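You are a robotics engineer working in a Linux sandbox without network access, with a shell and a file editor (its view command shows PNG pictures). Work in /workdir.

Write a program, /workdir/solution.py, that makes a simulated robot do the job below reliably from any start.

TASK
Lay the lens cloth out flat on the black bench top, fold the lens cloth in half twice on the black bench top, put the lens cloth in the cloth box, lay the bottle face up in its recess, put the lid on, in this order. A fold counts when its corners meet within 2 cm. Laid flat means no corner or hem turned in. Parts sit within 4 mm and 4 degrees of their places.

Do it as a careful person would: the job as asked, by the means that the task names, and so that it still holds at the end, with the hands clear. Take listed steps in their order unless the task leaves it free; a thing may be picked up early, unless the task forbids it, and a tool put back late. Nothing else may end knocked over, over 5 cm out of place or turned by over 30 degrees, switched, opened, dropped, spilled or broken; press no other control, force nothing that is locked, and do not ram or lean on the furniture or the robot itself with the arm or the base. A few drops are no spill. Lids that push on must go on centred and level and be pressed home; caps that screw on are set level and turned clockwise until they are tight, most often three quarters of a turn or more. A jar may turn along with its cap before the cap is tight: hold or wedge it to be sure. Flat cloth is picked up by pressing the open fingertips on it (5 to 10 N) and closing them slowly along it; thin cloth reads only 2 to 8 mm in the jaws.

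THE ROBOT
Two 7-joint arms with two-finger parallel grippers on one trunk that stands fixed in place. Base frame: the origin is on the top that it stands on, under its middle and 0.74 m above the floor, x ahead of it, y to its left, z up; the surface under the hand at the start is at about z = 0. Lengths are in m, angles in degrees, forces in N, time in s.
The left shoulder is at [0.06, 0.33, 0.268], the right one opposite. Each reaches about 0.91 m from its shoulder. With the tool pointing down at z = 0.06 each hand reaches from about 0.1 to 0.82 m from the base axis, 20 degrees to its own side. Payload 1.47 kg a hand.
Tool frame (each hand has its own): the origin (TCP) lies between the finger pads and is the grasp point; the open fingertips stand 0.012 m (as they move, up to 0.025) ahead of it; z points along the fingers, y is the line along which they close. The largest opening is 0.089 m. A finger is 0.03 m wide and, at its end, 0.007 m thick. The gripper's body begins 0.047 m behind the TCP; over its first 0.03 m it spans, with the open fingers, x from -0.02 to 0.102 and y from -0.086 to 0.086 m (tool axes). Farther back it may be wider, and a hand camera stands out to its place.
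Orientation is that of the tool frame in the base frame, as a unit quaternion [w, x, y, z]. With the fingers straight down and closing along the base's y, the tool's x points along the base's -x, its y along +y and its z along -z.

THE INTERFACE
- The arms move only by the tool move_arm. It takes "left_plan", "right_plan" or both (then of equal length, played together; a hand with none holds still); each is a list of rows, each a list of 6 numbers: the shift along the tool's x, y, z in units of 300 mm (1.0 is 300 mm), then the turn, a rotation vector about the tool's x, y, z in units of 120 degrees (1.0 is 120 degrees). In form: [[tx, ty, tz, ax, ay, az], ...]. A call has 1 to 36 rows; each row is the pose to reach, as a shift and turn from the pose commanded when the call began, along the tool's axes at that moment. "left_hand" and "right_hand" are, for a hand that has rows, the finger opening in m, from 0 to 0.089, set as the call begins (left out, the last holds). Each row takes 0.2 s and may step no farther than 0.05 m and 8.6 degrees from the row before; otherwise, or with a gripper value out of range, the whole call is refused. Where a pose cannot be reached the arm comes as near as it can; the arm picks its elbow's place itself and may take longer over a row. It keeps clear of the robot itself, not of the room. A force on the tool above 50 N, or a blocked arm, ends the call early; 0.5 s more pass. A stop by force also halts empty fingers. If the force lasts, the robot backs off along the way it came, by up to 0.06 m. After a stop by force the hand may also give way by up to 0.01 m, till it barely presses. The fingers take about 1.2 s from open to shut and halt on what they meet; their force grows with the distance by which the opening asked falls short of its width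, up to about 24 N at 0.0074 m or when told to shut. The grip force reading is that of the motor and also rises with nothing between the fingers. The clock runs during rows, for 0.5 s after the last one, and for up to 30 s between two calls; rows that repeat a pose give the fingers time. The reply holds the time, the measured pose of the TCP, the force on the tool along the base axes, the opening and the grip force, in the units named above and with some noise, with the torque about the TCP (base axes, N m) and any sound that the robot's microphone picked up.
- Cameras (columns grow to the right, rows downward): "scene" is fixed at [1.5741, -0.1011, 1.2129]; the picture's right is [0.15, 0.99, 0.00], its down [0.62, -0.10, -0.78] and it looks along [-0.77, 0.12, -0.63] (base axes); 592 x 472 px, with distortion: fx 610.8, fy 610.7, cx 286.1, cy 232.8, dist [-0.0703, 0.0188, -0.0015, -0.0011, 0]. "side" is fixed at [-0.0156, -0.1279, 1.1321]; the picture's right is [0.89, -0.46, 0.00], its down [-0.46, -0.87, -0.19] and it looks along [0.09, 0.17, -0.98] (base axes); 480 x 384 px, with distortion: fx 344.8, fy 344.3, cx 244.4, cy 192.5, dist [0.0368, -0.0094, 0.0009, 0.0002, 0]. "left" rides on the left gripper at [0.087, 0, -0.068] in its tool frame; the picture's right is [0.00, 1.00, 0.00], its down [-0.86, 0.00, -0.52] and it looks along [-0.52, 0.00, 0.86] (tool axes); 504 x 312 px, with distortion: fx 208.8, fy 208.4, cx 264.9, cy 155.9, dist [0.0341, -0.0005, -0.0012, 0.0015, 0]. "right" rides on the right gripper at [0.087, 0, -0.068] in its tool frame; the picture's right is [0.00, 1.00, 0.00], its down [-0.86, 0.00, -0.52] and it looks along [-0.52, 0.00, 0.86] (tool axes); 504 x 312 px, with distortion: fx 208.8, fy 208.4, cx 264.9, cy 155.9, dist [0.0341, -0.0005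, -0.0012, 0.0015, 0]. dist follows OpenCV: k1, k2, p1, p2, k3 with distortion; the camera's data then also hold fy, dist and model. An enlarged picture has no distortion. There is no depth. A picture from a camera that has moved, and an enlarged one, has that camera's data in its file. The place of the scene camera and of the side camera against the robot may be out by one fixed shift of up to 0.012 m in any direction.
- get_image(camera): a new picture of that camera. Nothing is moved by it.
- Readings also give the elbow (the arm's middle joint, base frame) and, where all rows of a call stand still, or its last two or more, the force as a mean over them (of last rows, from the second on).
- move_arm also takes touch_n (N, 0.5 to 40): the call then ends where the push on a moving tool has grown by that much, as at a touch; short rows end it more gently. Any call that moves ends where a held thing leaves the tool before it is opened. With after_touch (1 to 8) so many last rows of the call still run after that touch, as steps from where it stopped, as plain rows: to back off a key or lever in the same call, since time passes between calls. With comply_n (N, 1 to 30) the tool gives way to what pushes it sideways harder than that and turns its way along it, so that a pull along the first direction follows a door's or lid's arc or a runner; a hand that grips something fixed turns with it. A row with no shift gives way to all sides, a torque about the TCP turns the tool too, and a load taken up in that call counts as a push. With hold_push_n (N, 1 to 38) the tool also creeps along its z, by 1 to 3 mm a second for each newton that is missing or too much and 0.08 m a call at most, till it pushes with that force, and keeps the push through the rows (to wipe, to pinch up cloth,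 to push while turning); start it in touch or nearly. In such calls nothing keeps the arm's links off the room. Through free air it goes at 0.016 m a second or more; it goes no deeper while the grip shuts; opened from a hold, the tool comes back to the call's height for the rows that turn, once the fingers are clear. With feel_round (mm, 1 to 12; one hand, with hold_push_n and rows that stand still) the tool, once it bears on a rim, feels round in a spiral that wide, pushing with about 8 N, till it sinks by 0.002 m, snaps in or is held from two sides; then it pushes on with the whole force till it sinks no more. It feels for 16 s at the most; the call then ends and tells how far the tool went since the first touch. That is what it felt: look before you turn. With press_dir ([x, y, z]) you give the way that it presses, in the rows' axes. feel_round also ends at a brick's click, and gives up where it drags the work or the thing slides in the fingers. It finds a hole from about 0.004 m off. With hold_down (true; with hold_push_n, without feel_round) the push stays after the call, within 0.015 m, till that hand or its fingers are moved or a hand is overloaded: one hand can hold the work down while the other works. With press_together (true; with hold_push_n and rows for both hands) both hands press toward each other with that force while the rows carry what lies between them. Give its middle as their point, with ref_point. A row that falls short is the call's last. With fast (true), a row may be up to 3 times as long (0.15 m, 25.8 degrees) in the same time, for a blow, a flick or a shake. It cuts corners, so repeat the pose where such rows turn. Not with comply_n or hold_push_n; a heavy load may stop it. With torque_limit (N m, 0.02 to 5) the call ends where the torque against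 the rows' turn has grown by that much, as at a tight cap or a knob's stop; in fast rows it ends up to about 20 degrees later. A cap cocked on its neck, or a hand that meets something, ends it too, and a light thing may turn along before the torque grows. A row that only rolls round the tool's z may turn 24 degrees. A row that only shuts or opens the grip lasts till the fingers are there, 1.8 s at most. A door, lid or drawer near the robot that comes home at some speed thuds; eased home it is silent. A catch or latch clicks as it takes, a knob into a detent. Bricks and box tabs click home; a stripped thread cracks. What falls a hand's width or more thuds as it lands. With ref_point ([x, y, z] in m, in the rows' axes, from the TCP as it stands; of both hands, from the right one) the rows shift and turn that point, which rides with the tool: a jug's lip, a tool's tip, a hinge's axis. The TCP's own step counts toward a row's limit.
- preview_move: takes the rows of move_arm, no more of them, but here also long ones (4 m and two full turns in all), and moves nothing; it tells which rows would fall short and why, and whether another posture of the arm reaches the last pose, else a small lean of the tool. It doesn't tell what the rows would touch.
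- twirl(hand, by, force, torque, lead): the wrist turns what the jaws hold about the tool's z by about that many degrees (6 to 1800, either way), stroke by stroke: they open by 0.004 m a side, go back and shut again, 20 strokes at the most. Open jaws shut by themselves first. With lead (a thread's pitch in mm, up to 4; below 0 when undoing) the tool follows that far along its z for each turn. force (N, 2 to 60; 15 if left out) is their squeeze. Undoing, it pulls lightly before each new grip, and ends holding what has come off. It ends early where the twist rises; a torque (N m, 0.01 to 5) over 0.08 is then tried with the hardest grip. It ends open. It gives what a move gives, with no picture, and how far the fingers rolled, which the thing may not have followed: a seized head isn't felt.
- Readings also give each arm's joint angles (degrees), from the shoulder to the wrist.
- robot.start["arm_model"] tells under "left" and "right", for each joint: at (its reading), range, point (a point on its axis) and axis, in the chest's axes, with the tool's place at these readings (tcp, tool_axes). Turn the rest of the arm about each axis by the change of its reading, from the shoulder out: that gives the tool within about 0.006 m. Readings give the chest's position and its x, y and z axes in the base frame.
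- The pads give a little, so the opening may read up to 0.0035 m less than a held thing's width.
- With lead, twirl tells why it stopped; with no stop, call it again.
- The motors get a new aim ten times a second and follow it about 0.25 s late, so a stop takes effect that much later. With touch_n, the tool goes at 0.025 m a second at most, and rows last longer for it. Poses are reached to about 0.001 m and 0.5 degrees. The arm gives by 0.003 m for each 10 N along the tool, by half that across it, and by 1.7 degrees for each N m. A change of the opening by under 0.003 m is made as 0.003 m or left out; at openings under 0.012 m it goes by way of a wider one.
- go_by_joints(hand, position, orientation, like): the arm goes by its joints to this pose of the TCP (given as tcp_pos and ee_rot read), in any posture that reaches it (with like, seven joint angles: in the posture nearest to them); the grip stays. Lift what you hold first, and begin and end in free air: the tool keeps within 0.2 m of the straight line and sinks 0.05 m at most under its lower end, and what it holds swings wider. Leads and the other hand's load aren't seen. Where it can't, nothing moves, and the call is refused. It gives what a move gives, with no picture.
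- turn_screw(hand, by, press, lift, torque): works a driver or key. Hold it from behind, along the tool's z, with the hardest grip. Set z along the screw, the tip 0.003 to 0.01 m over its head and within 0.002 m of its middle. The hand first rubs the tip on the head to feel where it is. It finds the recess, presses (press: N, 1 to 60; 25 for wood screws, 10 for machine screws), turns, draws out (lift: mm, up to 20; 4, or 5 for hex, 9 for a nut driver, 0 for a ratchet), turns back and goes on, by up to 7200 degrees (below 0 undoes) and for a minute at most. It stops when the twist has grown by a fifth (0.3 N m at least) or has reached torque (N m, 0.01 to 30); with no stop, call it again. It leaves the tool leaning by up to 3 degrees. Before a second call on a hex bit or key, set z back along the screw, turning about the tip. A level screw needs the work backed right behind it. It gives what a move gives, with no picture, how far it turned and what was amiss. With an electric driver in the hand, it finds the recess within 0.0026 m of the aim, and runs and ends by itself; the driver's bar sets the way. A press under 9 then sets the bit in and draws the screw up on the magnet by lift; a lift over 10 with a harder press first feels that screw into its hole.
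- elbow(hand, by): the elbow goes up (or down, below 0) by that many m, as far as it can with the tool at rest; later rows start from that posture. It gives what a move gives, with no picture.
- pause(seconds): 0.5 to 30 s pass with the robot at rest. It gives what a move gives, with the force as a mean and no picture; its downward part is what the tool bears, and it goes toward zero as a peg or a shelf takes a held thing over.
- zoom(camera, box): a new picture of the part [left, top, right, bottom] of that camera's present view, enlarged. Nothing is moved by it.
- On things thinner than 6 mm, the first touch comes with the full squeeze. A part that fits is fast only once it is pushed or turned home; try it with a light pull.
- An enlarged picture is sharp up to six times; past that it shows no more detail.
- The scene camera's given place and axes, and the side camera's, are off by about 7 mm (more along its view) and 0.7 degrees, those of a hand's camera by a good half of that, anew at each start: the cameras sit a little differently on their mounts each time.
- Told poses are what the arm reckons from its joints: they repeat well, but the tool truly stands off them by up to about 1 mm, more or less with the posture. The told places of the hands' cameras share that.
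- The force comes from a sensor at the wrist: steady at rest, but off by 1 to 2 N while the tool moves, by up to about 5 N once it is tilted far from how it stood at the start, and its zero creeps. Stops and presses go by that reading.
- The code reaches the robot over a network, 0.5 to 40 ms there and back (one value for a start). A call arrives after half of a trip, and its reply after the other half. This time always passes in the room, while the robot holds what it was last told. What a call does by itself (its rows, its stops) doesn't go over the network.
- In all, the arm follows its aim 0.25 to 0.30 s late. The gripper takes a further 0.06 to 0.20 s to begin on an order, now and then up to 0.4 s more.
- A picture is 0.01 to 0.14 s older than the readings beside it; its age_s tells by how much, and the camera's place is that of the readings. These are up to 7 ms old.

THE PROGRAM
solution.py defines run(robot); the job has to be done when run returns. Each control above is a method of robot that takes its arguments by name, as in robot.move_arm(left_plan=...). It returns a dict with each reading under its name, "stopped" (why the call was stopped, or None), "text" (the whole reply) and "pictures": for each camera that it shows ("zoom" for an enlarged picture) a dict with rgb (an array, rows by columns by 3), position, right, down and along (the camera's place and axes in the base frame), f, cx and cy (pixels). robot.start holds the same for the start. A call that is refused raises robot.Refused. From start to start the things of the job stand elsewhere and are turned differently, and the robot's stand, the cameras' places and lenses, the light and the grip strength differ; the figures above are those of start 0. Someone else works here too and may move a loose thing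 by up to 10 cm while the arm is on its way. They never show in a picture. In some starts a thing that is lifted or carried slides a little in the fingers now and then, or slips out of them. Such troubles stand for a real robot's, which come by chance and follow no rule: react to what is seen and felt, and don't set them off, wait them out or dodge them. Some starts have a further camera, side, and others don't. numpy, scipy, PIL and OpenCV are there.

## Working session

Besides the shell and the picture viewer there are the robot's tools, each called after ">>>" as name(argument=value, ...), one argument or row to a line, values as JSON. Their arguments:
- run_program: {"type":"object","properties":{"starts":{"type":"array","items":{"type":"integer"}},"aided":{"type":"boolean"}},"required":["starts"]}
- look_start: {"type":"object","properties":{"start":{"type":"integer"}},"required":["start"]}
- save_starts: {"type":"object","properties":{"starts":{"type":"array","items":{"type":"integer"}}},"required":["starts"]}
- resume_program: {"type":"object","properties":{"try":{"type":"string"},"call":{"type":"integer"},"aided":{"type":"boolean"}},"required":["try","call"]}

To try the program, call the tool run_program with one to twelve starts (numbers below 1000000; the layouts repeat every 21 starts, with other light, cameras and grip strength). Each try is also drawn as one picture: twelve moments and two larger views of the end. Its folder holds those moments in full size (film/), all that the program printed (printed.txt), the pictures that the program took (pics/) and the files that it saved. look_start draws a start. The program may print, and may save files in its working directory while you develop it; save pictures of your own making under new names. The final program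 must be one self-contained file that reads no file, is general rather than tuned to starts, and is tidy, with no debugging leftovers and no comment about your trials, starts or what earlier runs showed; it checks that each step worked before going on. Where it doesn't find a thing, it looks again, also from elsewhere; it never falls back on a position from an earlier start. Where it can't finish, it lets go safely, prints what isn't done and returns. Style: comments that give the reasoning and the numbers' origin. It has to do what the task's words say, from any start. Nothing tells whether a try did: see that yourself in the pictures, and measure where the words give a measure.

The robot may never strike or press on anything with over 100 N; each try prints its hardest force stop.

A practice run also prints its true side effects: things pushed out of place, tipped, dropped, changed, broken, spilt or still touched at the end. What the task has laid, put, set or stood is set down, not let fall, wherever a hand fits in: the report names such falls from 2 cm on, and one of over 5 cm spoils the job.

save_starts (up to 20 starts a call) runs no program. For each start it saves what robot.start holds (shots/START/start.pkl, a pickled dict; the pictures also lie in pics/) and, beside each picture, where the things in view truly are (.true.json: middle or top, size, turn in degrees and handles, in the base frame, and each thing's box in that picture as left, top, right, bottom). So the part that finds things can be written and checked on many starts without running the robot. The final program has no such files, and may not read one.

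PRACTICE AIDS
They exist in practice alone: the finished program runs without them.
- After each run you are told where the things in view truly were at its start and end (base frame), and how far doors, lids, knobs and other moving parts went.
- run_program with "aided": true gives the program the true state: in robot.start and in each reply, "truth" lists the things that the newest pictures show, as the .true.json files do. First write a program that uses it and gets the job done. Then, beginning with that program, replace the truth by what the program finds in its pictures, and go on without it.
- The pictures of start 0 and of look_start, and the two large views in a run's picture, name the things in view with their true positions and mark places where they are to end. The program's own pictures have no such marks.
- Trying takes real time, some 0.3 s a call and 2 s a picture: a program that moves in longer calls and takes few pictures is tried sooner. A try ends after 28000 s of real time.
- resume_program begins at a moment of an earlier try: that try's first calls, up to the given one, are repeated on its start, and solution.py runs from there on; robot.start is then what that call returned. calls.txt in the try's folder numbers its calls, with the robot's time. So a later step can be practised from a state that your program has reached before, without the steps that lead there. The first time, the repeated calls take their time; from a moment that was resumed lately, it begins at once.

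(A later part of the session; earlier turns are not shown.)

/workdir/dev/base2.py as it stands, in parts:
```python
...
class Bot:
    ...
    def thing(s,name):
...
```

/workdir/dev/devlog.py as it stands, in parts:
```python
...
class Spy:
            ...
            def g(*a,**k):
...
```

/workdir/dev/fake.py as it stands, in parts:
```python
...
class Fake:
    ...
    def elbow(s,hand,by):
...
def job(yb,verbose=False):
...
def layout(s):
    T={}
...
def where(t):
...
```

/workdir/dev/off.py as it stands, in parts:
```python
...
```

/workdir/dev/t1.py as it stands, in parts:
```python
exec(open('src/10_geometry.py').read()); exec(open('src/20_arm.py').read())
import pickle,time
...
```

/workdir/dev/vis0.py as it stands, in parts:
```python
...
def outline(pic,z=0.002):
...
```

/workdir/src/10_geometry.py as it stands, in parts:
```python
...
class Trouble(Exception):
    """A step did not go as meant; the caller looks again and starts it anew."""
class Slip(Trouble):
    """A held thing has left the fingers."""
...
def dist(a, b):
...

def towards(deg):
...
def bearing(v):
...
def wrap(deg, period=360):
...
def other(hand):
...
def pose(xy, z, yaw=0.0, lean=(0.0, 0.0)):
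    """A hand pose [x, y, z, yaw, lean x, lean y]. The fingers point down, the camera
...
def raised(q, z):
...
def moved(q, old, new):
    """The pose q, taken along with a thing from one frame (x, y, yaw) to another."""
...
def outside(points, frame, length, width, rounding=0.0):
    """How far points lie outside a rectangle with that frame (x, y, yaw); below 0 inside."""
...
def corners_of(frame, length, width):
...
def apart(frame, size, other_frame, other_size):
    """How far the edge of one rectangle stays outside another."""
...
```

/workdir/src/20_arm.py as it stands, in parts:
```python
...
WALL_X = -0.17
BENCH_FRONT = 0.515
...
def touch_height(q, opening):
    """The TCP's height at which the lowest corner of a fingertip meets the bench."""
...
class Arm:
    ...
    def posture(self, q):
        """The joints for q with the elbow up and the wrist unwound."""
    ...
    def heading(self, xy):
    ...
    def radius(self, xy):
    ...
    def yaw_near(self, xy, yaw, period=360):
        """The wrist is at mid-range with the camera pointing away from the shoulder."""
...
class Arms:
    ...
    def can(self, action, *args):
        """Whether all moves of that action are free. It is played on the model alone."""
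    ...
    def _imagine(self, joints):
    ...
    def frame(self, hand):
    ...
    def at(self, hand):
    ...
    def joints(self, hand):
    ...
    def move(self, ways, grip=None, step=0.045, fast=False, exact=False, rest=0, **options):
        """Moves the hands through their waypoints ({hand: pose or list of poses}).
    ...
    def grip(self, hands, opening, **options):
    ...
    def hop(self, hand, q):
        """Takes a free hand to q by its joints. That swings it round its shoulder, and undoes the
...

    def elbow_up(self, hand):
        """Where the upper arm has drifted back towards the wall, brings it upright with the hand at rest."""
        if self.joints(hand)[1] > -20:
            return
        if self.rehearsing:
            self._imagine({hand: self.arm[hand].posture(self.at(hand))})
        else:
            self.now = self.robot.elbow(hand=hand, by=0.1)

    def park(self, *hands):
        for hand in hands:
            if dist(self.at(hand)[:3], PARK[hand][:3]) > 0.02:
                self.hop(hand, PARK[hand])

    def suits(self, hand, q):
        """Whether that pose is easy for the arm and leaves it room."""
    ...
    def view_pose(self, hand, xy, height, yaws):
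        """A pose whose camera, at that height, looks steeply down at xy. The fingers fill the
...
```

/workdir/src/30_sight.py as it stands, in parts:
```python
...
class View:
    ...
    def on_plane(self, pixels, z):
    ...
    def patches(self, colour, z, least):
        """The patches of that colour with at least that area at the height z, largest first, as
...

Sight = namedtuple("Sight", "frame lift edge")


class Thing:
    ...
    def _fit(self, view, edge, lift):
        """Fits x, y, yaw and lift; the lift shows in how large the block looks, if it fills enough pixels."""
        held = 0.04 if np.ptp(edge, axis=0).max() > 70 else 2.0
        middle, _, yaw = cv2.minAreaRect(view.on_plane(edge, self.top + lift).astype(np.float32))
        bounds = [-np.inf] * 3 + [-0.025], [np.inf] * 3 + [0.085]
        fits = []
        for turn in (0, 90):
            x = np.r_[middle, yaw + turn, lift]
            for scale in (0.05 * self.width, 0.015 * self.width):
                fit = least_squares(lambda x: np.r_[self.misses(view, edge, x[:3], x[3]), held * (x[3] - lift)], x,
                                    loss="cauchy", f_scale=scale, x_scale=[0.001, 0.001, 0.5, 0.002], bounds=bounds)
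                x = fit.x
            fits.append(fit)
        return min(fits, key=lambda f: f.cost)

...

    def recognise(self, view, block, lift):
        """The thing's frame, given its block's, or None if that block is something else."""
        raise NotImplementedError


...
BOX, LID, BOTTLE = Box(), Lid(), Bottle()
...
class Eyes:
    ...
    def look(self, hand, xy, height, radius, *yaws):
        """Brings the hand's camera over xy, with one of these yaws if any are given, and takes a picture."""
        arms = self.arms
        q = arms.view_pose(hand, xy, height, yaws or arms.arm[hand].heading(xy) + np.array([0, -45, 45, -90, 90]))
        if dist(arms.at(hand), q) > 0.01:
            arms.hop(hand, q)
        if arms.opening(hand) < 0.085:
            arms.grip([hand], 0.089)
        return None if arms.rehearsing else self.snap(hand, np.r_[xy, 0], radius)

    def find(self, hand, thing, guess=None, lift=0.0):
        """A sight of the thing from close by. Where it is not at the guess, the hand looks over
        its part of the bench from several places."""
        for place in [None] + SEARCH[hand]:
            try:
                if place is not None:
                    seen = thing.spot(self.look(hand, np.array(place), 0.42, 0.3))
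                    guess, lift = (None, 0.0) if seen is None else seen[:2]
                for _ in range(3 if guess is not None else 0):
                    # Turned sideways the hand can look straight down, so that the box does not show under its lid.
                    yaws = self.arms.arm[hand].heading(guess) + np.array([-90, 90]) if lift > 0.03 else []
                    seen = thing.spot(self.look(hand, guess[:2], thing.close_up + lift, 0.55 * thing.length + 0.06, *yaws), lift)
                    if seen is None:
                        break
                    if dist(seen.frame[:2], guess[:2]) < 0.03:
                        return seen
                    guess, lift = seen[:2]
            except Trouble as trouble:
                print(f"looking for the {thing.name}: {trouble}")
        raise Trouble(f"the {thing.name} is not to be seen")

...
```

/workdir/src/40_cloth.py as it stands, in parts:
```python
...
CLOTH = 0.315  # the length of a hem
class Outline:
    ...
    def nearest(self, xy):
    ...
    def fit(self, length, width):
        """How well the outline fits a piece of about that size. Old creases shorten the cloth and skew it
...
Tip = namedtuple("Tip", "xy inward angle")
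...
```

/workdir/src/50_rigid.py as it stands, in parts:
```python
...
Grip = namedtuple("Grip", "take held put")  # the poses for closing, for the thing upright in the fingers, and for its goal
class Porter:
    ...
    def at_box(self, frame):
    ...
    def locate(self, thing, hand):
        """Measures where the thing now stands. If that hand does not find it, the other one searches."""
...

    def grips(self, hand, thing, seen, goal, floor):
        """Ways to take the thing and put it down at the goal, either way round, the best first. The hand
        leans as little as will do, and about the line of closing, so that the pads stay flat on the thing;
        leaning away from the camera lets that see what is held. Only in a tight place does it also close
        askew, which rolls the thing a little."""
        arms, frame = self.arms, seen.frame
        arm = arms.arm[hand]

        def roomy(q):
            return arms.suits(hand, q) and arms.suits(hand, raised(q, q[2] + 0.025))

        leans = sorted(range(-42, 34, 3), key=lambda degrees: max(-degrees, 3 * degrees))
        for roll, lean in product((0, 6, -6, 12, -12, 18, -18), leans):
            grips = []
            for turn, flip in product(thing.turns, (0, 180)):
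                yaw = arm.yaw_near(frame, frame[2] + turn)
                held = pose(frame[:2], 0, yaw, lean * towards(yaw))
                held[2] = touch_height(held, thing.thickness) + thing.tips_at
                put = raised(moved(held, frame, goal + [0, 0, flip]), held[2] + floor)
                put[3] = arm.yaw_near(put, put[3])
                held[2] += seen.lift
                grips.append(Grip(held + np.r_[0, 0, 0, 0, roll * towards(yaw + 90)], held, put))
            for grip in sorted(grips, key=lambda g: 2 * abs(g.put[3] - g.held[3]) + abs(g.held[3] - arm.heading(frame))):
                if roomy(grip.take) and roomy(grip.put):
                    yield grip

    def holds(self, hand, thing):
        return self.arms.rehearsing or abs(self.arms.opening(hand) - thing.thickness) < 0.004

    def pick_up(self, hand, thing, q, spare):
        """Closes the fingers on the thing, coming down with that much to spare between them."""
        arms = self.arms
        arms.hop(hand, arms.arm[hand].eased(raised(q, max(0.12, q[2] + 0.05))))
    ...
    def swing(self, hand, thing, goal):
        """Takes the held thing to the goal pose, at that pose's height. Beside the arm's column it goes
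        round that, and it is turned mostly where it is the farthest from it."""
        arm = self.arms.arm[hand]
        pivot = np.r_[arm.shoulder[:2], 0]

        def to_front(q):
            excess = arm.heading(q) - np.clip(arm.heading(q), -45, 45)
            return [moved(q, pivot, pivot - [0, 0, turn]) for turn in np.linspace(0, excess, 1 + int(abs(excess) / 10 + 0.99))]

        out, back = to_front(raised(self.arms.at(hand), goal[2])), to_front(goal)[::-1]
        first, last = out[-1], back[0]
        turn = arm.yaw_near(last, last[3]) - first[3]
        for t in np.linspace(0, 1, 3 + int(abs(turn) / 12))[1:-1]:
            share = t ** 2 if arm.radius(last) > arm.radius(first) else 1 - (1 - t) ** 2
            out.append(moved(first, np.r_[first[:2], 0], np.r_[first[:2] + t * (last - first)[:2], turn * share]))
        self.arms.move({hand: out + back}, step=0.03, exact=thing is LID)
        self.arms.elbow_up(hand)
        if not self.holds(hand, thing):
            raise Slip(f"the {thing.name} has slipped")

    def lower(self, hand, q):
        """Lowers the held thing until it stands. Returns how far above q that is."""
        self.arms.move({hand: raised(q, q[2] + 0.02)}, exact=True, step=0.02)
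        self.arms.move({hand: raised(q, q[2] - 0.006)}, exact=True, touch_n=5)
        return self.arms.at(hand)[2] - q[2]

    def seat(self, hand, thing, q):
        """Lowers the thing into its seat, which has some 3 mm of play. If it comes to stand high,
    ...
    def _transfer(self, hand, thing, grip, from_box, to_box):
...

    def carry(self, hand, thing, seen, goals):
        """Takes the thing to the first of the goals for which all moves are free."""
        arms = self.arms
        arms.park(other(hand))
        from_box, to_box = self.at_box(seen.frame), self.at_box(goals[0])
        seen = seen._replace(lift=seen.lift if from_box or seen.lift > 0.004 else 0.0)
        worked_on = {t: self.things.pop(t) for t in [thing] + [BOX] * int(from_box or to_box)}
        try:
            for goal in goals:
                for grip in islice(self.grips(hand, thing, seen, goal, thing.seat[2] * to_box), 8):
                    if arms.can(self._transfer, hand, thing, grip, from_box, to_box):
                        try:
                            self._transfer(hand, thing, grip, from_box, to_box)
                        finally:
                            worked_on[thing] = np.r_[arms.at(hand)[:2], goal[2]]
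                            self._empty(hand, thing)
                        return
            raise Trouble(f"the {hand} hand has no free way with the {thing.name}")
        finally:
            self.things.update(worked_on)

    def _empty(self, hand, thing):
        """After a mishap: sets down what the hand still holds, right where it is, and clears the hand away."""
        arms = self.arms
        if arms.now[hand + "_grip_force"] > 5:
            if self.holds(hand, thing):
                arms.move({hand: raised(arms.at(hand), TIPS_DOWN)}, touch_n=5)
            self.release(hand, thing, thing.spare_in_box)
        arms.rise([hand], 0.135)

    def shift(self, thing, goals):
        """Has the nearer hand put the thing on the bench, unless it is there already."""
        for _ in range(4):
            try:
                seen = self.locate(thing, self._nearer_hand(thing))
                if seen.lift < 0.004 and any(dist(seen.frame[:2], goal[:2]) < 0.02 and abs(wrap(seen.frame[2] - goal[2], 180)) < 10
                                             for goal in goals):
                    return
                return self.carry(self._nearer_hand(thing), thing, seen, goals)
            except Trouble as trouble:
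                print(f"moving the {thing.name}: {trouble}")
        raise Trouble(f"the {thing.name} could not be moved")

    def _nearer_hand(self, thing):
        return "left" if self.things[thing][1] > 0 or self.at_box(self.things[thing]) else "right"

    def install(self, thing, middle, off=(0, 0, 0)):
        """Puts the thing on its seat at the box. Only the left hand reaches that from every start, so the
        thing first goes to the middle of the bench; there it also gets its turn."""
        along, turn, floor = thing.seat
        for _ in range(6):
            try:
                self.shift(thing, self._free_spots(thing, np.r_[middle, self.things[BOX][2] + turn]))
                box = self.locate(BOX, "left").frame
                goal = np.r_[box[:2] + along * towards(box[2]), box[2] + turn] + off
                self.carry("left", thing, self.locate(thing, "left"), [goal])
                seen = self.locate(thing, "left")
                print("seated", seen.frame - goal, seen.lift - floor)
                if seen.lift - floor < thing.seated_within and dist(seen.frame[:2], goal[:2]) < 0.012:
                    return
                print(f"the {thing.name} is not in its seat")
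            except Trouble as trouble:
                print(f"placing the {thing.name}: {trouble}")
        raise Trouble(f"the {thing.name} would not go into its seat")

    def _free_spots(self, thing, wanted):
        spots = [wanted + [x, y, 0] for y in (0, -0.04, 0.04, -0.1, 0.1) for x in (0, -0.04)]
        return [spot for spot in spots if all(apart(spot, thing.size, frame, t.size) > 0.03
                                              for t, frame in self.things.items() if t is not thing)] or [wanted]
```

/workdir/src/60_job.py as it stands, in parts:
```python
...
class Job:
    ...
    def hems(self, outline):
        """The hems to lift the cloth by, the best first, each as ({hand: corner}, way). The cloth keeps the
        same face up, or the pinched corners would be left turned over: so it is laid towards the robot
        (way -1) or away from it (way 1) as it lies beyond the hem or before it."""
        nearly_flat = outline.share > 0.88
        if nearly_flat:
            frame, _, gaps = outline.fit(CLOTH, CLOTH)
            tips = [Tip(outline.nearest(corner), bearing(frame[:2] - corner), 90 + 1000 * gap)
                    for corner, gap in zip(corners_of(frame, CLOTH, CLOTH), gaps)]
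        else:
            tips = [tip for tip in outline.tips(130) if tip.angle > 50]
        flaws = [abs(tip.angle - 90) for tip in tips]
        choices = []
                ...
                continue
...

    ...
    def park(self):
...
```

```bash
cd /workdir; python3 - <<'E'
import re
p='src/60_job.py'; s=open(p).read()
s=s.replace('''            frame, _, gaps = outline.fit(CLOTH, CLOTH)
            tips = [Tip(outline.nearest(corner), bearing(frame[:2] - corner), 90 + 1000 * gap)
                    for corner, gap in zip(corners_of(frame, CLOTH, CLOTH), gaps)]
''','''            fit = outline.fit(CLOTH, CLOTH)
            tips = [Tip(outline.nearest(corner), bearing(fit.frame[:2] - corner), 90 + 1000 * gap)
                    for corner, gap in zip(fit.corners, fit.gaps)]
''')
open(p,'w').write(s)
E
cat > dev/t27.py <<'E'
exec(open('/workdir/dev/fake.py').read())
import builtins,time
print=lambda *a:None
rng=np.random.default_rng(int(sys.argv[1]))
for n in range(int(sys.argv[2])):
    s=int(rng.integers(21)); yb,l,b=layout(s); t0=time.time()
    while True:
        c=b+np.r_[rng.uniform(0.06,0.1)*towards(rng.uniform(0,360)),0]
        if apart(c,BOTTLE.size,l,LID.size)>0.01 and outside(np.array([[0,0]]),c,*BOTTLE.size[:2])[0]>0.05 and outside(np.array([[0.06,-0.33]]),c,*BOTTLE.size[:2])[0]>0.08 and c[1]>yb-0.58: break
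    J=job(yb); P=J.porter; A=J.arms; J.place[0]=0.3475; J.things[LID]=l; J.things[BOTTLE]=c
    goals=P._free_spots(BOTTLE,np.r_[J.place,90.]); res=[]
    for h in ('right','left'):
        try: J.park(); A.hop(h,A.view_pose(h,c[:2],0.24,A.arm[h].heading(c)+np.array([0,-45,45,-90,90]))); res.append('view')
        except Trouble as t: res.append('NOVIEW')
        try: P.carry(h,BOTTLE,Sight(c,0,None),goals[:2]); res.append('ok'); break
        except Trouble as t: res.append('FAIL'); J.things[BOTTLE]=c
    builtins.print(s,c.round(3),'r %.2f hd %d pole %.2f'%(A.arm['right'].radius(c),A.arm['right'].heading(c),np.hypot(*c[:2])),res,'%.1fs'%(time.time()-t0),flush=True)
E
(python3 dev/t27.py 1 30 > /tmp/o1 &  python3 dev/t27.py 2 30 > /tmp/o2; wait); cat /tmp/o1 /tmp/o2 | grep -v "\['view', 'ok'\]"; cat /tmp/o1 /tmp/o2 | grep -c "\['view', 'ok'\]"
```

```text
9 [  0.235  -0.445 -88.   ] r 0.21 hd -33 pole 0.50 ['view', 'FAIL', 'view', 'FAIL'] 0.7s
10 [ -0.05   -0.396 101.   ] r 0.13 hd -148 pole 0.40 ['view', 'FAIL', 'NOVIEW', 'FAIL'] 4.3s
18 [   0.041   -0.5   -118.   ] r 0.17 hd -96 pole 0.50 ['view', 'FAIL', 'view', 'FAIL'] 1.3s
8 [  0.112  -0.179 150.   ] r 0.16 hd 71 pole 0.21 ['view', 'FAIL', 'view', 'FAIL'] 1.4s
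18 [   0.08    -0.478 -118.   ] r 0.15 hd -82 pole 0.49 ['NOVIEW', 'FAIL', 'view', 'FAIL'] 1.6s
15 [ 0.05  -0.477 59.   ] r 0.15 hd -93 pole 0.48 ['view', 'FAIL', 'view', 'FAIL'] 1.9s
2 [ -0.031  -0.169 -93.   ] r 0.18 hd 119 pole 0.17 ['NOVIEW', 'FAIL', 'view', 'FAIL'] 4.7s
9 [  0.17   -0.454 -88.   ] r 0.17 hd -48 pole 0.48 ['view', 'FAIL', 'view', 'FAIL'] 2.4s
0 [ 0.024 -0.166 38.   ] r 0.17 hd 102 pole 0.17 ['view', 'FAIL', 'view', 'FAIL'] 2.6s
15 [-0.006 -0.586 59.   ] r 0.26 hd -104 pole 0.59 ['view', 'FAIL', 'NOVIEW', 'FAIL'] 0.6s
19 [   0.141   -0.145 -148.   ] r 0.20 hd 66 pole 0.20 ['view', 'FAIL', 'view', 'FAIL'] 0.5s
5 [   0.187   -0.116 -157.   ] r 0.25 hd 59 pole 0.22 ['view', 'FAIL', 'view', 'FAIL'] 0.4s
8 [ -0.048  -0.172 150.   ] r 0.19 hd 124 pole 0.18 ['NOVIEW', 'FAIL', 'view', 'FAIL'] 9.6s
13 [  0.124  -0.533 -74.   ] r 0.21 hd -72 pole 0.55 ['view', 'FAIL', 'view', 'FAIL'] 0.8s
16 [   0.127   -0.116 -172.   ] r 0.22 hd 72 pole 0.17 ['view', 'FAIL', 'view', 'FAIL'] 0.4s
17 [-0.091 -0.143 74.   ] r 0.24 hd 128 pole 0.17 ['NOVIEW', 'FAIL', 'NOVIEW', 'FAIL'] 8.5s
14 [  0.126  -0.102 -77.   ] r 0.24 hd 73 pole 0.16 ['view', 'FAIL', 'view', 'FAIL'] 0.5s
10 [ -0.051  -0.572 101.   ] r 0.27 hd -114 pole 0.57 ['view', 'FAIL', 'NOVIEW', 'FAIL'] 0.8s
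15 [ 0.102 -0.627 59.   ] r 0.30 hd -81 pole 0.64 ['view', 'FAIL', 'NOVIEW', 'FAIL'] 0.6s
16 [   0.038   -0.183 -172.   ] r 0.15 hd 98 pole 0.19 ['view', 'FAIL', 'view', 'FAIL'] 2.8s
12 [  0.163  -0.24  -64.   ] r 0.14 hd 40 pole 0.29 ['view', 'FAIL', 'view', 'FAIL'] 1.6s
5 [   0.142   -0.1   -157.   ] r 0.24 hd 70 pole 0.17 ['view', 'FAIL', 'view', 'FAIL'] 0.5s
14 [  0.162  -0.195 -77.   ] r 0.17 hd 52 pole 0.25 ['view', 'FAIL', 'view', 'FAIL'] 3.0s
13 [  0.097  -0.478 -74.   ] r 0.15 hd -75 pole 0.49 ['view', 'FAIL', 'view', 'FAIL'] 1.6s
7 [  0.015  -0.609 -36.   ] r 0.28 hd -99 pole 0.61 ['view', 'FAIL', 'NOVIEW', 'FAIL'] 0.7s
18 [   0.091   -0.604 -118.   ] r 0.28 hd -83 pole 0.61 ['view', 'FAIL', 'view', 'FAIL'] 0.7s
9 [  0.245  -0.583 -88.   ] r 0.31 hd -53 pole 0.63 ['view', 'FAIL', 'view', 'FAIL'] 0.6s
19 [   0.078   -0.047 -148.   ] r 0.28 hd 86 pole 0.09 ['view', 'FAIL', 'view', 'FAIL'] 1.2s
14 [  0.025  -0.127 -77.   ] r 0.21 hd 99 pole 0.13 ['view', 'FAIL', 'view', 'FAIL'] 4.9s
16 [   0.079   -0.159 -172.   ] r 0.17 hd 83 pole 0.18 ['view', 'FAIL', 'view', 'FAIL'] 0.8s
17 [-0.049 -0.174 74.   ] r 0.19 hd 125 pole 0.18 ['NOVIEW', 'FAIL', 'view', 'FAIL'] 10.5s
5 [   0.161   -0.088 -157.   ] r 0.26 hd 67 pole 0.18 ['view', 'FAIL', 'view', 'FAIL'] 0.5s
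18 [   0.08    -0.609 -118.   ] r 0.28 hd -85 pole 0.61 ['view', 'FAIL', 'view', 'FAIL'] 0.7s
1 [   0.084   -0.081 -133.   ] r 0.25 hd 84 pole 0.12 ['view', 'FAIL', 'view', 'FAIL'] 1.2s
15 [ 0.003 -0.523 59.   ] r 0.20 hd -106 pole 0.52 ['view', 'FAIL', 'view', 'FAIL'] 1.0s
9 [  0.259  -0.539 -88.   ] r 0.29 hd -46 pole 0.60 ['view', 'FAIL', 'view', 'FAIL'] 0.6s
18 [   0.148   -0.48  -118.   ] r 0.17 hd -59 pole 0.50 ['view', 'FAIL', 'view', 'FAIL'] 4.0s
14 [ -0.002  -0.179 -77.   ] r 0.16 hd 112 pole 0.18 ['view', 'FAIL', 'NOVIEW', 'FAIL'] 1.2s
14 [ -0.023  -0.156 -77.   ] r 0.19 hd 115 pole 0.16 ['NOVIEW', 'FAIL', 'view', 'FAIL'] 6.7s
18 [   0.188   -0.495 -118.   ] r 0.21 hd -52 pole 0.53 ['view', 'FAIL', 'view', 'FAIL'] 4.4s
10 [  0.038  -0.532 101.   ] r 0.20 hd -96 pole 0.53 ['view', 'FAIL', 'view', 'FAIL'] 0.8s
2 [ -0.048  -0.158 -93.   ] r 0.20 hd 122 pole 0.17 ['NOVIEW', 'FAIL', 'view', 'FAIL'] 7.9s
12 [  0.172  -0.228 -64.   ] r 0.15 hd 42 pole 0.29 ['view', 'FAIL', 'view', 'FAIL'] 1.3s
10 [  0.047  -0.536 101.   ] r 0.21 hd -93 pole 0.54 ['view', 'FAIL', 'view', 'FAIL'] 0.9s
9 [  0.082  -0.521 -88.   ] r 0.19 hd -83 pole 0.53 ['view', 'FAIL', 'view', 'FAIL'] 1.0s
12 [  0.071  -0.09  -64.   ] r 0.24 hd 87 pole 0.11 ['view', 'FAIL', 'view', 'FAIL'] 3.2s
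16 [   0.062   -0.138 -172.   ] r 0.19 hd 89 pole 0.15 ['view', 'FAIL', 'view', 'FAIL'] 0.9s
10 [ -0.096  -0.541 101.   ] r 0.26 hd -126 pole 0.55 ['view', 'FAIL', 'NOVIEW', 'FAIL'] 1.4s
2 [  0.048  -0.134 -93.   ] r 0.20 hd 93 pole 0.14 ['view', 'FAIL', 'view', 'FAIL'] 4.1s
16 [   0.16    -0.139 -172.   ] r 0.22 hd 62 pole 0.21 ['view', 'FAIL', 'view', 'FAIL'] 0.6s
16 [   0.054   -0.194 -172.   ] r 0.14 hd 92 pole 0.20 ['view', 'FAIL', 'view', 'FAIL'] 6.9s
12 [  0.033  -0.166 -64.   ] r 0.17 hd 99 pole 0.17 ['view', 'FAIL', 'NOVIEW', 'FAIL'] 0.7s
9 [  0.095  -0.563 -88.   ] r 0.24 hd -81 pole 0.57 ['view', 'FAIL', 'view', 'FAIL'] 0.8s
19 [  -0.009   -0.136 -148.   ] r 0.21 hd 109 pole 0.14 ['view', 'FAIL', 'view', 'FAIL'] 6.9s
11 [  0.174  -0.301 -91.   ] r 0.12 hd 14 pole 0.35 ['view', 'FAIL', 'view', 'FAIL'] 3.6s
20 [  0.019  -0.495 157.   ] r 0.17 hd -104 pole 0.50 ['view', 'FAIL', 'view', 'FAIL'] 1.2s
5 [   0.077   -0.114 -157.   ] r 0.22 hd 85 pole 0.14 ['view', 'FAIL', 'view', 'FAIL'] 0.9s
1 [   0.117   -0.145 -133.   ] r 0.19 hd 72 pole 0.19 ['view', 'FAIL', 'view', 'FAIL'] 0.7s
18 [   0.055   -0.525 -118.   ] r 0.20 hd -91 pole 0.53 ['view', 'FAIL', 'view', 'FAIL'] 1.0s
3 [  0.053  -0.614 136.   ] r 0.28 hd -91 pole 0.62 ['view', 'FAIL', 'NOVIEW', 'FAIL'] 0.6s
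0
```

```bash
cd /workdir; sed -i 's/J.things\[BOTTLE\]=c$/J.things[BOTTLE]=c; P.holds=lambda *a:True/' dev/t27.py
(python3 dev/t27.py 1 40 > /tmp/o1 &  python3 dev/t27.py 2 40 > /tmp/o2; wait); cat /tmp/o1 /tmp/o2 | grep -v "\['view', 'ok'\]"; cat /tmp/o1 /tmp/o2 | grep -c "\['view', 'ok'\]"
```

```text
10 [ -0.05   -0.396 101.   ] r 0.13 hd -148 pole 0.40 ['view', 'FAIL', 'NOVIEW', 'FAIL'] 2.1s
18 [   0.08    -0.478 -118.   ] r 0.15 hd -82 pole 0.49 ['NOVIEW', 'ok'] 0.5s
2 [ -0.031  -0.169 -93.   ] r 0.18 hd 119 pole 0.17 ['NOVIEW', 'ok'] 0.9s
8 [ -0.048  -0.172 150.   ] r 0.19 hd 124 pole 0.18 ['NOVIEW', 'FAIL', 'view', 'FAIL'] 9.7s
17 [-0.091 -0.143 74.   ] r 0.24 hd 128 pole 0.17 ['NOVIEW', 'FAIL', 'NOVIEW', 'FAIL'] 7.9s
16 [   0.038   -0.183 -172.   ] r 0.15 hd 98 pole 0.19 ['view', 'FAIL', 'NOVIEW', 'FAIL'] 0.5s
14 [  0.162  -0.195 -77.   ] r 0.17 hd 52 pole 0.25 ['view', 'FAIL', 'view', 'ok'] 3.3s
14 [  0.025  -0.127 -77.   ] r 0.21 hd 99 pole 0.13 ['view', 'FAIL', 'view', 'FAIL'] 5.0s
18 [   0.123   -0.45  -118.   ] r 0.14 hd -62 pole 0.47 ['view', 'FAIL', 'view', 'FAIL'] 6.7s
14 [  0.001  -0.15  -77.   ] r 0.19 hd 108 pole 0.15 ['view', 'FAIL', 'view', 'FAIL'] 5.9s
17 [-0.049 -0.174 74.   ] r 0.19 hd 125 pole 0.18 ['NOVIEW', 'FAIL', 'view', 'FAIL'] 9.6s
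18 [   0.148   -0.48  -118.   ] r 0.17 hd -59 pole 0.50 ['view', 'FAIL', 'view', 'FAIL'] 3.6s
14 [ -0.023  -0.156 -77.   ] r 0.19 hd 115 pole 0.16 ['NOVIEW', 'FAIL', 'view', 'FAIL'] 6.8s
18 [   0.188   -0.495 -118.   ] r 0.21 hd -52 pole 0.53 ['view', 'FAIL', 'view', 'FAIL'] 4.3s
2 [ -0.048  -0.158 -93.   ] r 0.20 hd 122 pole 0.17 ['NOVIEW', 'FAIL', 'view', 'FAIL'] 8.7s
12 [  0.071  -0.09  -64.   ] r 0.24 hd 87 pole 0.11 ['view', 'FAIL', 'view', 'ok'] 3.1s
9 [  0.095  -0.563 -88.   ] r 0.24 hd -81 pole 0.57 ['view', 'FAIL', 'NOVIEW', 'FAIL'] 0.5s
20 [  0.019  -0.495 157.   ] r 0.17 hd -104 pole 0.50 ['view', 'FAIL', 'NOVIEW', 'FAIL'] 0.5s
1 [  -0.053   -0.175 -133.   ] r 0.19 hd 126 pole 0.18 ['NOVIEW', 'ok'] 1.2s
16 [   0.067   -0.22  -172.   ] r 0.11 hd 86 pole 0.23 ['view', 'FAIL', 'view', 'FAIL'] 7.2s
60
```

```bash
cd /workdir; cat > dev/t28.py <<'E'
exec(open('/workdir/dev/fake.py').read())
import builtins,time
print=lambda *a:None
CASES=[(10,-0.05,-0.396),(18,0.08,-0.478),(2,-0.031,-0.169),(8,-0.048,-0.172),(17,-0.091,-0.143),(16,0.038,-0.183),(14,0.162,-0.195),(14,0.025,-0.127),(18,0.123,-0.45),(14,0.001,-0.15),(17,-0.049,-0.174),(18,0.148,-0.48),(14,-0.023,-0.156),(18,0.188,-0.495),(2,-0.048,-0.158),(12,0.071,-0.09),(9,0.095,-0.563),(20,0.019,-0.495),(1,-0.053,-0.175),(16,0.067,-0.22),(4,0.023,-0.117)]
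for s,x,y in CASES[int(sys.argv[1])::2]:
    yb,l,b=layout(s); t0=time.time(); c=np.r_[x,y,b[2]]
    J=job(yb); P=J.porter; A=J.arms; J.place[0]=0.3475; J.things[LID]=l; J.things[BOTTLE]=c; P.holds=lambda *a:True
    goals=P._free_spots(BOTTLE,np.r_[J.place,90.]); res=[]
    for h in ('right','left'):
        try: J.park(); A.hop(h,A.view_pose(h,c[:2],0.24,A.arm[h].heading(c)+np.array([0,-45,45,-90,90]))); res.append('view')
        except Trouble as t: res.append('NOVIEW '+where(t))
        try: P.carry(h,BOTTLE,Sight(c,0,None),goals[:2]); res.append('ok'); break
        except Trouble as t: res.append('FAIL '+where(t)); J.things[BOTTLE]=c
    builtins.print(s,c.round(3),'r %.2f hd %d pole %.2f'%(A.arm['right'].radius(c),A.arm['right'].heading(c),np.hypot(*c[:2])),res[:2],[x[:4] for x in res[2:]],'%.1fs'%(time.time()-t0),flush=True)
E
(python3 dev/t28.py 0 > /tmp/o1 &  python3 dev/t28.py 1 > /tmp/o2; wait); cat /tmp/o1 /tmp/o2 | cut -c1-330
```

```text
10 [ -0.05   -0.396 101.   ] r 0.13 hd -148 pole 0.40 ['view', "FAIL the right arm cannot reach that way [('carry', 143), ('_empty', 154), ('move', 266)]"] ['NOVI', 'FAIL'] 1.5s
2 [ -0.031  -0.169 -93.   ] r 0.18 hd 119 pole 0.17 ["NOVIEW the right arm has no room that way [('hop', 309)]", 'ok'] [] 0.8s
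17 [-0.091 -0.143 74.   ] r 0.24 hd 128 pole 0.17 ["NOVIEW the right arm has no room that way [('hop', 309)]", "FAIL the right hand has no free way with the bottle [('carry', 145)]"] ['NOVI', 'FAIL'] 7.4s
14 [  0.162  -0.195 -77.   ] r 0.17 hd 52 pole 0.25 ['view', "FAIL the right hand has no free way with the bottle [('carry', 145)]"] ['view', 'ok'] 3.2s
18 [   0.123   -0.45  -118.   ] r 0.14 hd -62 pole 0.47 ['view', "FAIL the right hand has no free way with the bottle [('carry', 145)]"] ['view', 'FAIL'] 7.1s
17 [-0.049 -0.174 74.   ] r 0.19 hd 124 pole 0.18 ["NOVIEW the right arm has no room that way [('hop', 309)]", "FAIL the right hand has no free way with the bottle [('carry', 145)]"] ['view', 'FAIL'] 11.1s
14 [ -0.023  -0.156 -77.   ] r 0.19 hd 115 pole 0.16 ["NOVIEW the right arm has no room that way [('hop', 309)]", "FAIL the right hand has no free way with the bottle [('carry', 145)]"] ['view', 'FAIL'] 8.4s
2 [ -0.048  -0.158 -93.   ] r 0.20 hd 122 pole 0.17 ["NOVIEW the right arm has no room that way [('hop', 309)]", "FAIL the right hand has no free way with the bottle [('carry', 145)]"] ['view', 'FAIL'] 9.6s
9 [  0.095  -0.563 -88.   ] r 0.24 hd -81 pole 0.57 ['view', "FAIL the right arm cannot reach that way [('carry', 143), ('_empty', 154), ('move', 266)]"] ['NOVI', 'FAIL'] 0.5s
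1 [  -0.053   -0.175 -133.   ] r 0.19 hd 126 pole 0.18 ["NOVIEW the right arm has no room that way [('hop', 309)]", 'ok'] [] 1.2s
4 [  0.023  -0.117 126.   ] r 0.22 hd 99 pole 0.12 ['view', "FAIL the right hand has no free way with the bottle [('carry', 145)]"] ['view', 'ok'] 4.4s
18 [   0.08    -0.478 -118.   ] r 0.15 hd -82 pole 0.48 ['view', 'ok'] [] 0.3s
8 [ -0.048  -0.172 150.   ] r 0.19 hd 124 pole 0.18 ["NOVIEW the right arm has no room that way [('hop', 309)]", "FAIL the right hand has no free way with the bottle [('carry', 145)]"] ['view', 'FAIL'] 9.3s
16 [   0.038   -0.183 -172.   ] r 0.15 hd 98 pole 0.19 ['view', "FAIL the right arm cannot reach that way [('carry', 143), ('_empty', 154), ('move', 266)]"] ['NOVI', 'FAIL'] 0.6s
14 [  0.025  -0.127 -77.   ] r 0.21 hd 99 pole 0.13 ['view', "FAIL the right hand has no free way with the bottle [('carry', 145)]"] ['view', 'FAIL'] 5.3s
14 [  0.001  -0.15  -77.   ] r 0.19 hd 108 pole 0.15 ['view', "FAIL the right hand has no free way with the bottle [('carry', 145)]"] ['view', 'FAIL'] 6.1s
18 [   0.148   -0.48  -118.   ] r 0.17 hd -59 pole 0.50 ['view', "FAIL the right hand has no free way with the bottle [('carry', 145)]"] ['view', 'FAIL'] 4.7s
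18 [   0.188   -0.495 -118.   ] r 0.21 hd -52 pole 0.53 ['view', "FAIL the right hand has no free way with the bottle [('carry', 145)]"] ['view', 'FAIL'] 5.7s
12 [  0.071  -0.09  -64.   ] r 0.24 hd 87 pole 0.11 ['view', "FAIL the right hand has no free way with the bottle [('carry', 145)]"] ['view', 'ok'] 3.4s
20 [  0.019  -0.495 157.   ] r 0.17 hd -103 pole 0.50 ['view', "FAIL the right arm cannot reach that way [('carry', 143), ('_empty', 154), ('move', 266)]"] ['NOVI', 'FAIL'] 0.5s
16 [   0.067   -0.22  -172.   ] r 0.11 hd 86 pole 0.23 ['view', "FAIL the right hand has no free way with the bottle [('carry', 145)]"] ['view', 'FAIL'] 8.0s
```

```bash
cd /workdir; python3 - <<'E'
p='src/50_rigid.py'; s=open(p).read()
a=s.index('    def grips('); b=s.index('    def holds(')
s=s[:a]+'''    def grips(self, hand, thing, seen, goal, floor):
        """Ways to take the thing and put it down at the goal, either way round, the best first. The hand
        leans as little as will do, and about the line of closing, so that the pads stay flat on the thing;
        leaning away from the camera lets that see what is held. Only in a tight place does it close
        rolled or turned askew; the thing then falls into line with the pads as they meet it."""
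        arms = self.arms
        arm = arms.arm[hand]

        def roomy(q):
            return arms.suits(hand, q) and arms.suits(hand, raised(q, q[2] + 0.025))

        def with_leans(roll, askew):
            frame = seen.frame + [0, 0, askew]
            for lean in sorted(range(-42, 34, 3), key=lambda degrees: max(-degrees, 3 * degrees)):
                grips = []
                for turn, flip in product(thing.turns, (0, 180)):
                    yaw = arm.yaw_near(frame, frame[2] + turn)
                    held = pose(frame[:2], 0, yaw, lean * towards(yaw))
                    held[2] = touch_height(held, thing.thickness) + thing.tips_at
                    put = raised(moved(held, frame, goal + [0, 0, flip]), held[2] + floor)
                    put[3] = arm.yaw_near(put, put[3])
                    held[2] += seen.lift
                    grips.append(Grip(held + np.r_[0, 0, 0, 0, roll * towards(yaw + 90)], held, put))
                grips.sort(key=lambda g: 2 * abs(g.put[3] - g.held[3]) + abs(g.held[3] - arm.heading(frame)))
                yield from (grip for grip in grips if roomy(grip.take) and roomy(grip.put))

        rough = thing is BOTTLE and floor == 0 and not self.at_box(seen.frame)
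        liberties = product((0, 6, -6, 12, -12, 18, -18), (0, 18, -18, 35, -35)) if rough else [(0, 0)]
        for roll, askew in sorted(liberties, key=lambda degrees: 2.5 * abs(degrees[0]) + abs(degrees[1])):
            yield from islice(with_leans(roll, askew), 8 if roll == askew == 0 else 3)

'''+s[b:]
s=s.replace('''                for grip in islice(self.grips(hand, thing, seen, goal, thing.seat[2] * to_box), 8):''','''                for grip in self.grips(hand, thing, seen, goal, thing.seat[2] * to_box):''')
open(p,'w').write(s)
p='src/30_sight.py'; s=open(p).read()
s=s.replace('''        q = arms.view_pose(hand, xy, height, yaws or arms.arm[hand].heading(xy) + np.array([0, -45, 45, -90, 90]))
        if dist(arms.at(hand), q) > 0.01:
            arms.hop(hand, q)
''','''        yaws = yaws or arms.arm[hand].heading(xy) + np.array([0, -45, 45, -90, 90])

        def approach(higher):
            q = arms.view_pose(hand, xy, height + higher, yaws)
            if dist(arms.at(hand), q) > 0.01:
                arms.hop(hand, q)

        approach(next((higher for higher in (0, 0.07, 0.14, 0.21) if arms.can(approach, higher)), 0))
''')
open(p,'w').write(s)
E
python3 - <<'E'
p='/workdir/dev/t28.py'; s=open(p).read()
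s=s.replace("A.hop(h,A.view_pose(h,c[:2],0.24,A.arm[h].heading(c)+np.array([0,-45,45,-90,90])))","J.eyes.look(h,c[:2],0.24,0.1)").replace("P.holds=lambda *a:True","P.holds=lambda *a:True; J.eyes.snap=lambda *a:None; P._empty=lambda *a:None")
open(p,'w').write(s)
E
(python3 dev/t28.py 0 > /tmp/o1 &  python3 dev/t28.py 1 > /tmp/o2; wait); cat /tmp/o1 /tmp/o2 | cut -c1-330
```

```text
10 [ -0.05   -0.396 101.   ] r 0.13 hd -148 pole 0.40 ['view', "FAIL the right arm cannot reach that way [('carry', 145), ('_transfer', 128), ('lower', 97)]"] ['NOVI', 'FAIL'] 2.0s
2 [ -0.031  -0.169 -93.   ] r 0.18 hd 119 pole 0.17 ['view', 'ok'] [] 1.9s
17 [-0.091 -0.143 74.   ] r 0.24 hd 128 pole 0.17 ["NOVIEW the right arm has no room that way [('look', 246), ('approach', 244), ('hop', 309)]", "FAIL the right hand has no free way with the bottle [('carry', 150)]"] ['view', 'FAIL'] 71.7s
14 [  0.162  -0.195 -77.   ] r 0.17 hd 52 pole 0.25 ['view', 'ok'] [] 3.4s
18 [   0.123   -0.45  -118.   ] r 0.14 hd -62 pole 0.47 ['view', 'ok'] [] 8.6s
17 [-0.049 -0.174 74.   ] r 0.19 hd 124 pole 0.18 ["NOVIEW the right arm has no room that way [('look', 246), ('approach', 244), ('hop', 309)]", 'ok'] [] 14.4s
14 [ -0.023  -0.156 -77.   ] r 0.19 hd 115 pole 0.16 ['view', 'ok'] [] 2.9s
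2 [ -0.048  -0.158 -93.   ] r 0.20 hd 122 pole 0.17 ["NOVIEW the right arm has no room that way [('look', 246), ('approach', 244), ('hop', 309)]", 'ok'] [] 4.2s
9 [  0.095  -0.563 -88.   ] r 0.24 hd -81 pole 0.57 ['view', "FAIL the right arm cannot reach that way [('carry', 145), ('_transfer', 128), ('lower', 97)]"] ['NOVI', 'FAIL'] 0.5s
1 [  -0.053   -0.175 -133.   ] r 0.19 hd 126 pole 0.18 ["NOVIEW the right arm has no room that way [('look', 246), ('approach', 244), ('hop', 309)]", 'ok'] [] 2.2s
4 [  0.023  -0.117 126.   ] r 0.22 hd 99 pole 0.12 ['view', 'ok'] [] 0.8s
18 [   0.08    -0.478 -118.   ] r 0.15 hd -82 pole 0.48 ['view', 'ok'] [] 0.5s
8 [ -0.048  -0.172 150.   ] r 0.19 hd 124 pole 0.18 ['view', 'ok'] [] 2.8s
16 [   0.038   -0.183 -172.   ] r 0.15 hd 98 pole 0.19 ['view', "FAIL the right arm cannot reach that way [('carry', 145), ('_transfer', 128), ('lower', 97)]"] ['NOVI', 'FAIL'] 0.8s
14 [  0.025  -0.127 -77.   ] r 0.21 hd 99 pole 0.13 ['view', 'ok'] [] 1.8s
14 [  0.001  -0.15  -77.   ] r 0.19 hd 108 pole 0.15 ['view', 'ok'] [] 4.1s
18 [   0.148   -0.48  -118.   ] r 0.17 hd -59 pole 0.50 ['view', 'ok'] [] 5.4s
18 [   0.188   -0.495 -118.   ] r 0.21 hd -52 pole 0.53 ['view', 'ok'] [] 2.9s
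12 [  0.071  -0.09  -64.   ] r 0.24 hd 87 pole 0.11 ['view', 'ok'] [] 0.9s
20 [  0.019  -0.495 157.   ] r 0.17 hd -103 pole 0.50 ['view', "FAIL the right arm cannot reach that way [('carry', 145), ('_transfer', 128), ('lower', 97)]"] ['NOVI', 'FAIL'] 0.6s
16 [   0.067   -0.22  -172.   ] r 0.11 hd 86 pole 0.23 ['view', 'ok'] [] 1.3s
```

```bash
cd /workdir; cat > dev/t29.py <<'E'
exec(open('/workdir/dev/fake.py').read())
import builtins,time
for s,x,y in [(9,0.095,-0.563),(16,0.038,-0.183)]:
    yb,l,b=layout(s); t0=time.time(); c=np.r_[x,y,b[2]]
    J=job(yb,True); P=J.porter; A=J.arms; J.place[0]=0.3475; J.things[LID]=l; J.things[BOTTLE]=c; P.holds=lambda *a:True; J.eyes.snap=lambda *a:None; P._empty=lambda *a:None
    goals=P._free_spots(BOTTLE,np.r_[J.place,90.]); h='right'
    e0=A.elbow_up
    def eu(h): print('before',A.rehearsing,A.at(h).round(2),A.joints(h).round()); e0(h); print('after',A.joints(h).round())
    A.elbow_up=eu
    try: P.carry(h,BOTTLE,Sight(c,0,None),goals[:2])
    except Trouble as t: print(where(t))
E
python3 dev/t29.py
```

```text
before True [  0.35  -0.02   0.08 -90.    -0.    -0.  ] [-56. -24. 104. 136.  35.  43. 111.]
after [ 40.   5.   7. 138.  -1.  36. 138.]
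   right [  0.1   -0.56   0.08 -88.     0.     0.  ] [-82 -33   1 174   1  39   6] room 0.074
   right [  0.35  -0.02   0.08 -90.     0.     0.  ] [-56 -25 103 136  37  44 110] room 0.058
before False [  0.35  -0.02   0.08 -90.    -0.    -0.  ] [-56. -25. 103. 136.  37.  44. 110.]
after [-134.   -5.  180.  138.   -0.   36.  137.]
the right arm cannot reach that way [('carry', 145), ('_transfer', 128), ('lower', 97)]
before True [  0.35   0.04   0.08  90.    -0.   -39.  ] [ 149.  -32. -101.  148.   37.   -3.  -89.]
after [  65.    8.  -18.  141.   90.   27. -124.]
   right [   0.04   -0.18    0.08 -172.     38.62    5.43] [  93  -45  -51  178   -4   62 -125] room 0.010
   right [  0.35   0.04   0.08  90.    -0.   -39.  ] [ 149  -32 -101  148   37   -3  -89] room 0.160
before False [  0.35   0.04   0.08  90.    -0.   -39.  ] [ 149.  -32. -101.  148.   37.   -3.  -89.]
after [ 227.   -7. -179.  141.   89.   25. -124.]
the right arm cannot reach that way [('carry', 145), ('_transfer', 128), ('lower', 97)]
```

```bash
cd /workdir; python3 - <<'E'
p='src/50_rigid.py'; s=open(p).read()
old=s[s.index("        for t in np.linspace(0, 1, 3 + int(abs(turn) / 12))[1:-1]:"):s.index("    def lower(")]
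new='''        across = []
        for t in np.linspace(0, 1, 3 + int(abs(turn) / 12))[1:-1]:
            share = t ** 2 if arm.radius(last) > arm.radius(first) else 1 - (1 - t) ** 2
            across.append(moved(first, np.r_[first[:2], 0], np.r_[first[:2] + t * (last - first)[:2], turn * share]))
        for leg in (out, across + back) if len(out) > 1 else (out + across + back,):
            self.arms.move({hand: leg}, step=0.03, exact=thing is LID)
            self.arms.elbow_up(hand)
        if not self.holds(hand, thing):
            raise Slip(f"the {thing.name} has slipped")

'''
s=s.replace(old,new); open(p,'w').write(s)
p='src/20_arm.py'; s=open(p).read()
old=s[s.index("    def elbow_up("):s.index("    def park(")]
new='''    def elbow_up(self, hand):
        """Where the upper arm has drifted back towards the wall, brings it upright with the hand at rest."""
        _, tilt, twist = self.joints(hand)[:3]
        if tilt > -20 or abs(twist) < 10:
            return
        if abs(twist) > 80:
            raise Trouble(f"the {hand} elbow would go round the wrong way")
        if self.rehearsing:
            self._imagine({hand: self.arm[hand].posture(self.at(hand))})
        else:
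            self.now = self.robot.elbow(hand=hand, by=0.1)

'''
s=s.replace(old,new); open(p,'w').write(s)
E
(python3 dev/t28.py 0 > /tmp/o1 &  python3 dev/t28.py 1 > /tmp/o2; wait); cat /tmp/o1 /tmp/o2 | grep FAIL | cut -c1-330
```

```text
17 [-0.091 -0.143 74.   ] r 0.24 hd 128 pole 0.17 ["NOVIEW the right arm has no room that way [('look', 246), ('approach', 244), ('hop', 309)]", "FAIL the right hand has no free way with the bottle [('carry', 152)]"] ['view', 'FAIL'] 72.1s
```

```bash
cd /workdir; python3 - <<'E'
def edit(p,pairs):
    s=open(p).read()
    for a,b,new in pairs:
        i=s.index(a); j=s.index(b,i) if b else i+len(a)
        s=s[:i]+new+s[j:]
    open(p,'w').write(s)
edit('src/30_sight.py',[
('''    def recognise(self, view, block, lift):
        """The thing's frame''',None,'''    def glimpse(self, view):
        """Where in a wide view the thing may be, as (frame, lift). A patch of its colour that is too
        small to be told is worth a closer look as well."""
        seen = self.spot(view)
        if seen is not None:
            return seen[:2]
        full = self.length * self.width
        for area, edge, _ in view.patches(self.colour, self.top, 0.25 * full):
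            middle = view.on_plane(edge, self.top).mean(axis=0)
            if area < 2.5 * full and np.ptp(edge, axis=0).max() < FEW_PIXELS and WALL_X < middle[0] < BENCH_FRONT:
                return np.r_[middle, 0], 0.0
        return None, 0.0

    def recognise(self, view, block, lift):
        """The thing's frame'''),
('np.ptp(edge, axis=0).max() > 70',None,'np.ptp(edge, axis=0).max() > FEW_PIXELS'),
('Sight = namedtuple("Sight", "frame lift edge")\n',None,'Sight = namedtuple("Sight", "frame lift edge")\nFEW_PIXELS = 70  # across a patch that is too small to be measured\n'),
('''                    seen = thing.spot(self.look(hand, np.array(place), 0.42, 0.3))
''','''                for _ in range(3 if''','''                    guess, lift = thing.glimpse(self.look(hand, np.array(place), 0.42, 0.3))
'''),
])
edit('src/50_rigid.py',[
('    def grips(',None,'''    def accounts_for(self, view):
        """Whether all that is blue or green on the bench in that view belongs to a thing at its known place."""
        for _, edge, _ in view.patches(is_blue, LID.top, 0.002) + view.patches(is_green, BOTTLE.top, 0.0006):
            away = np.min([outside(view.on_plane(edge, z), frame, *thing.size[:2])
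                           for thing, frame in self.things.items() for z in (0, thing.size[2])], axis=0)
            on_bench = np.abs(view.on_plane(edge, 0)[:, 0] - (WALL_X + BENCH_FRONT) / 2) < (BENCH_FRONT - WALL_X) / 2 - 0.01
            if on_bench.mean() > 0.6 and np.mean(on_bench & (away > 0.025)) > 0.15:
                return False
        return True

    def grips('''),
('    def carry(','    def _empty(','''    def carry(self, hand, thing, seen, goals):
        """Takes the thing to the first of the goals for which all moves are free. Returns whether there was one."""
        arms = self.arms
        arms.park(other(hand))
        from_box, to_box = self.at_box(seen.frame), self.at_box(goals[0])
        seen = seen._replace(lift=seen.lift if from_box or seen.lift > 0.004 else 0.0)
        worked_on = {t: self.things.pop(t) for t in [thing] + [BOX] * int(from_box or to_box)}
        try:
            offers = [self.grips(hand, thing, seen, goal, thing.seat[2] * to_box) for goal in goals[:12]]
            # the good grips for all goals come before the makeshift ones
            for count in (8, 40):
                for goal, grips in zip(goals, offers if count == 8 else offers[:2]):
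                    for grip in islice(grips, count):
                        if arms.can(self._transfer, hand, thing, grip, from_box, to_box):
                            try:
                                self._transfer(hand, thing, grip, from_box, to_box)
                            finally:
                                worked_on[thing] = np.r_[arms.at(hand)[:2], goal[2]]
                                self._empty(hand, thing)
                            return True
            return False
        finally:
            self.things.update(worked_on)

'''),
('    def shift(','    def _nearer_hand','''    def shift(self, thing, goals, will_do):
        """Puts the thing on the bench at one of the goals, unless the place where it stands will do."""
        for _ in range(5):
            try:
                seen = self.locate(thing, self._nearer_hand(thing))
                if seen.lift < 0.004 and will_do(seen.frame):
                    return
                hand = self._nearer_hand(thing)
                if not any(self.carry(h, thing, seen, goals) for h in (hand, other(hand))):
                    break
            except Trouble as trouble:
                print(f"moving the {thing.name}: {trouble}")
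        raise Trouble(f"the {thing.name} could not be moved")

'''),
('    def install(','    def _free_spots','''    def install(self, thing, middle):
        """Puts the thing on its seat at the box. Only the left hand reaches that from every start, so the
        thing first goes to the middle of the bench; there it also gets its turn."""
        along, turn, floor = thing.seat
        for _ in range(6):
            try:
                spots = self._free_spots(thing, np.r_[middle, self.things[BOX][2] + turn])
                self.shift(thing, spots, lambda frame: any(dist(frame[:2], spot[:2]) < 0.02 and abs(wrap(frame[2] - spot[2], 180)) < 10
                                                           for spot in spots))
                box = self.locate(BOX, "left").frame
                goal = np.r_[box[:2] + along * towards(box[2]), box[2] + turn]
                if not self.carry("left", thing, self.locate(thing, "left"), [goal]):
                    raise Trouble("the way to the box is not free")
                seen = self.locate(thing, "left")
                print("seated", seen.frame - goal, seen.lift - floor)
                if seen.lift - floor < thing.seated_within and dist(seen.frame[:2], goal[:2]) < 0.012:
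                    return
                print(f"the {thing.name} is not in its seat")
            except Trouble as trouble:
                print(f"placing the {thing.name}: {trouble}")
        raise Trouble(f"the {thing.name} would not go into its seat")

'''),
])
E
sed -n '/    def carry(/,/    def _empty/p' src/50_rigid.py | head -5
```

```text
    def carry(self, hand, thing, seen, goals):
        """Takes the thing to the first of the goals for which all moves are free. Returns whether there was one."""
        arms = self.arms
        arms.park(other(hand))
        from_box, to_box = self.at_box(seen.frame), self.at_box(goals[0])
```

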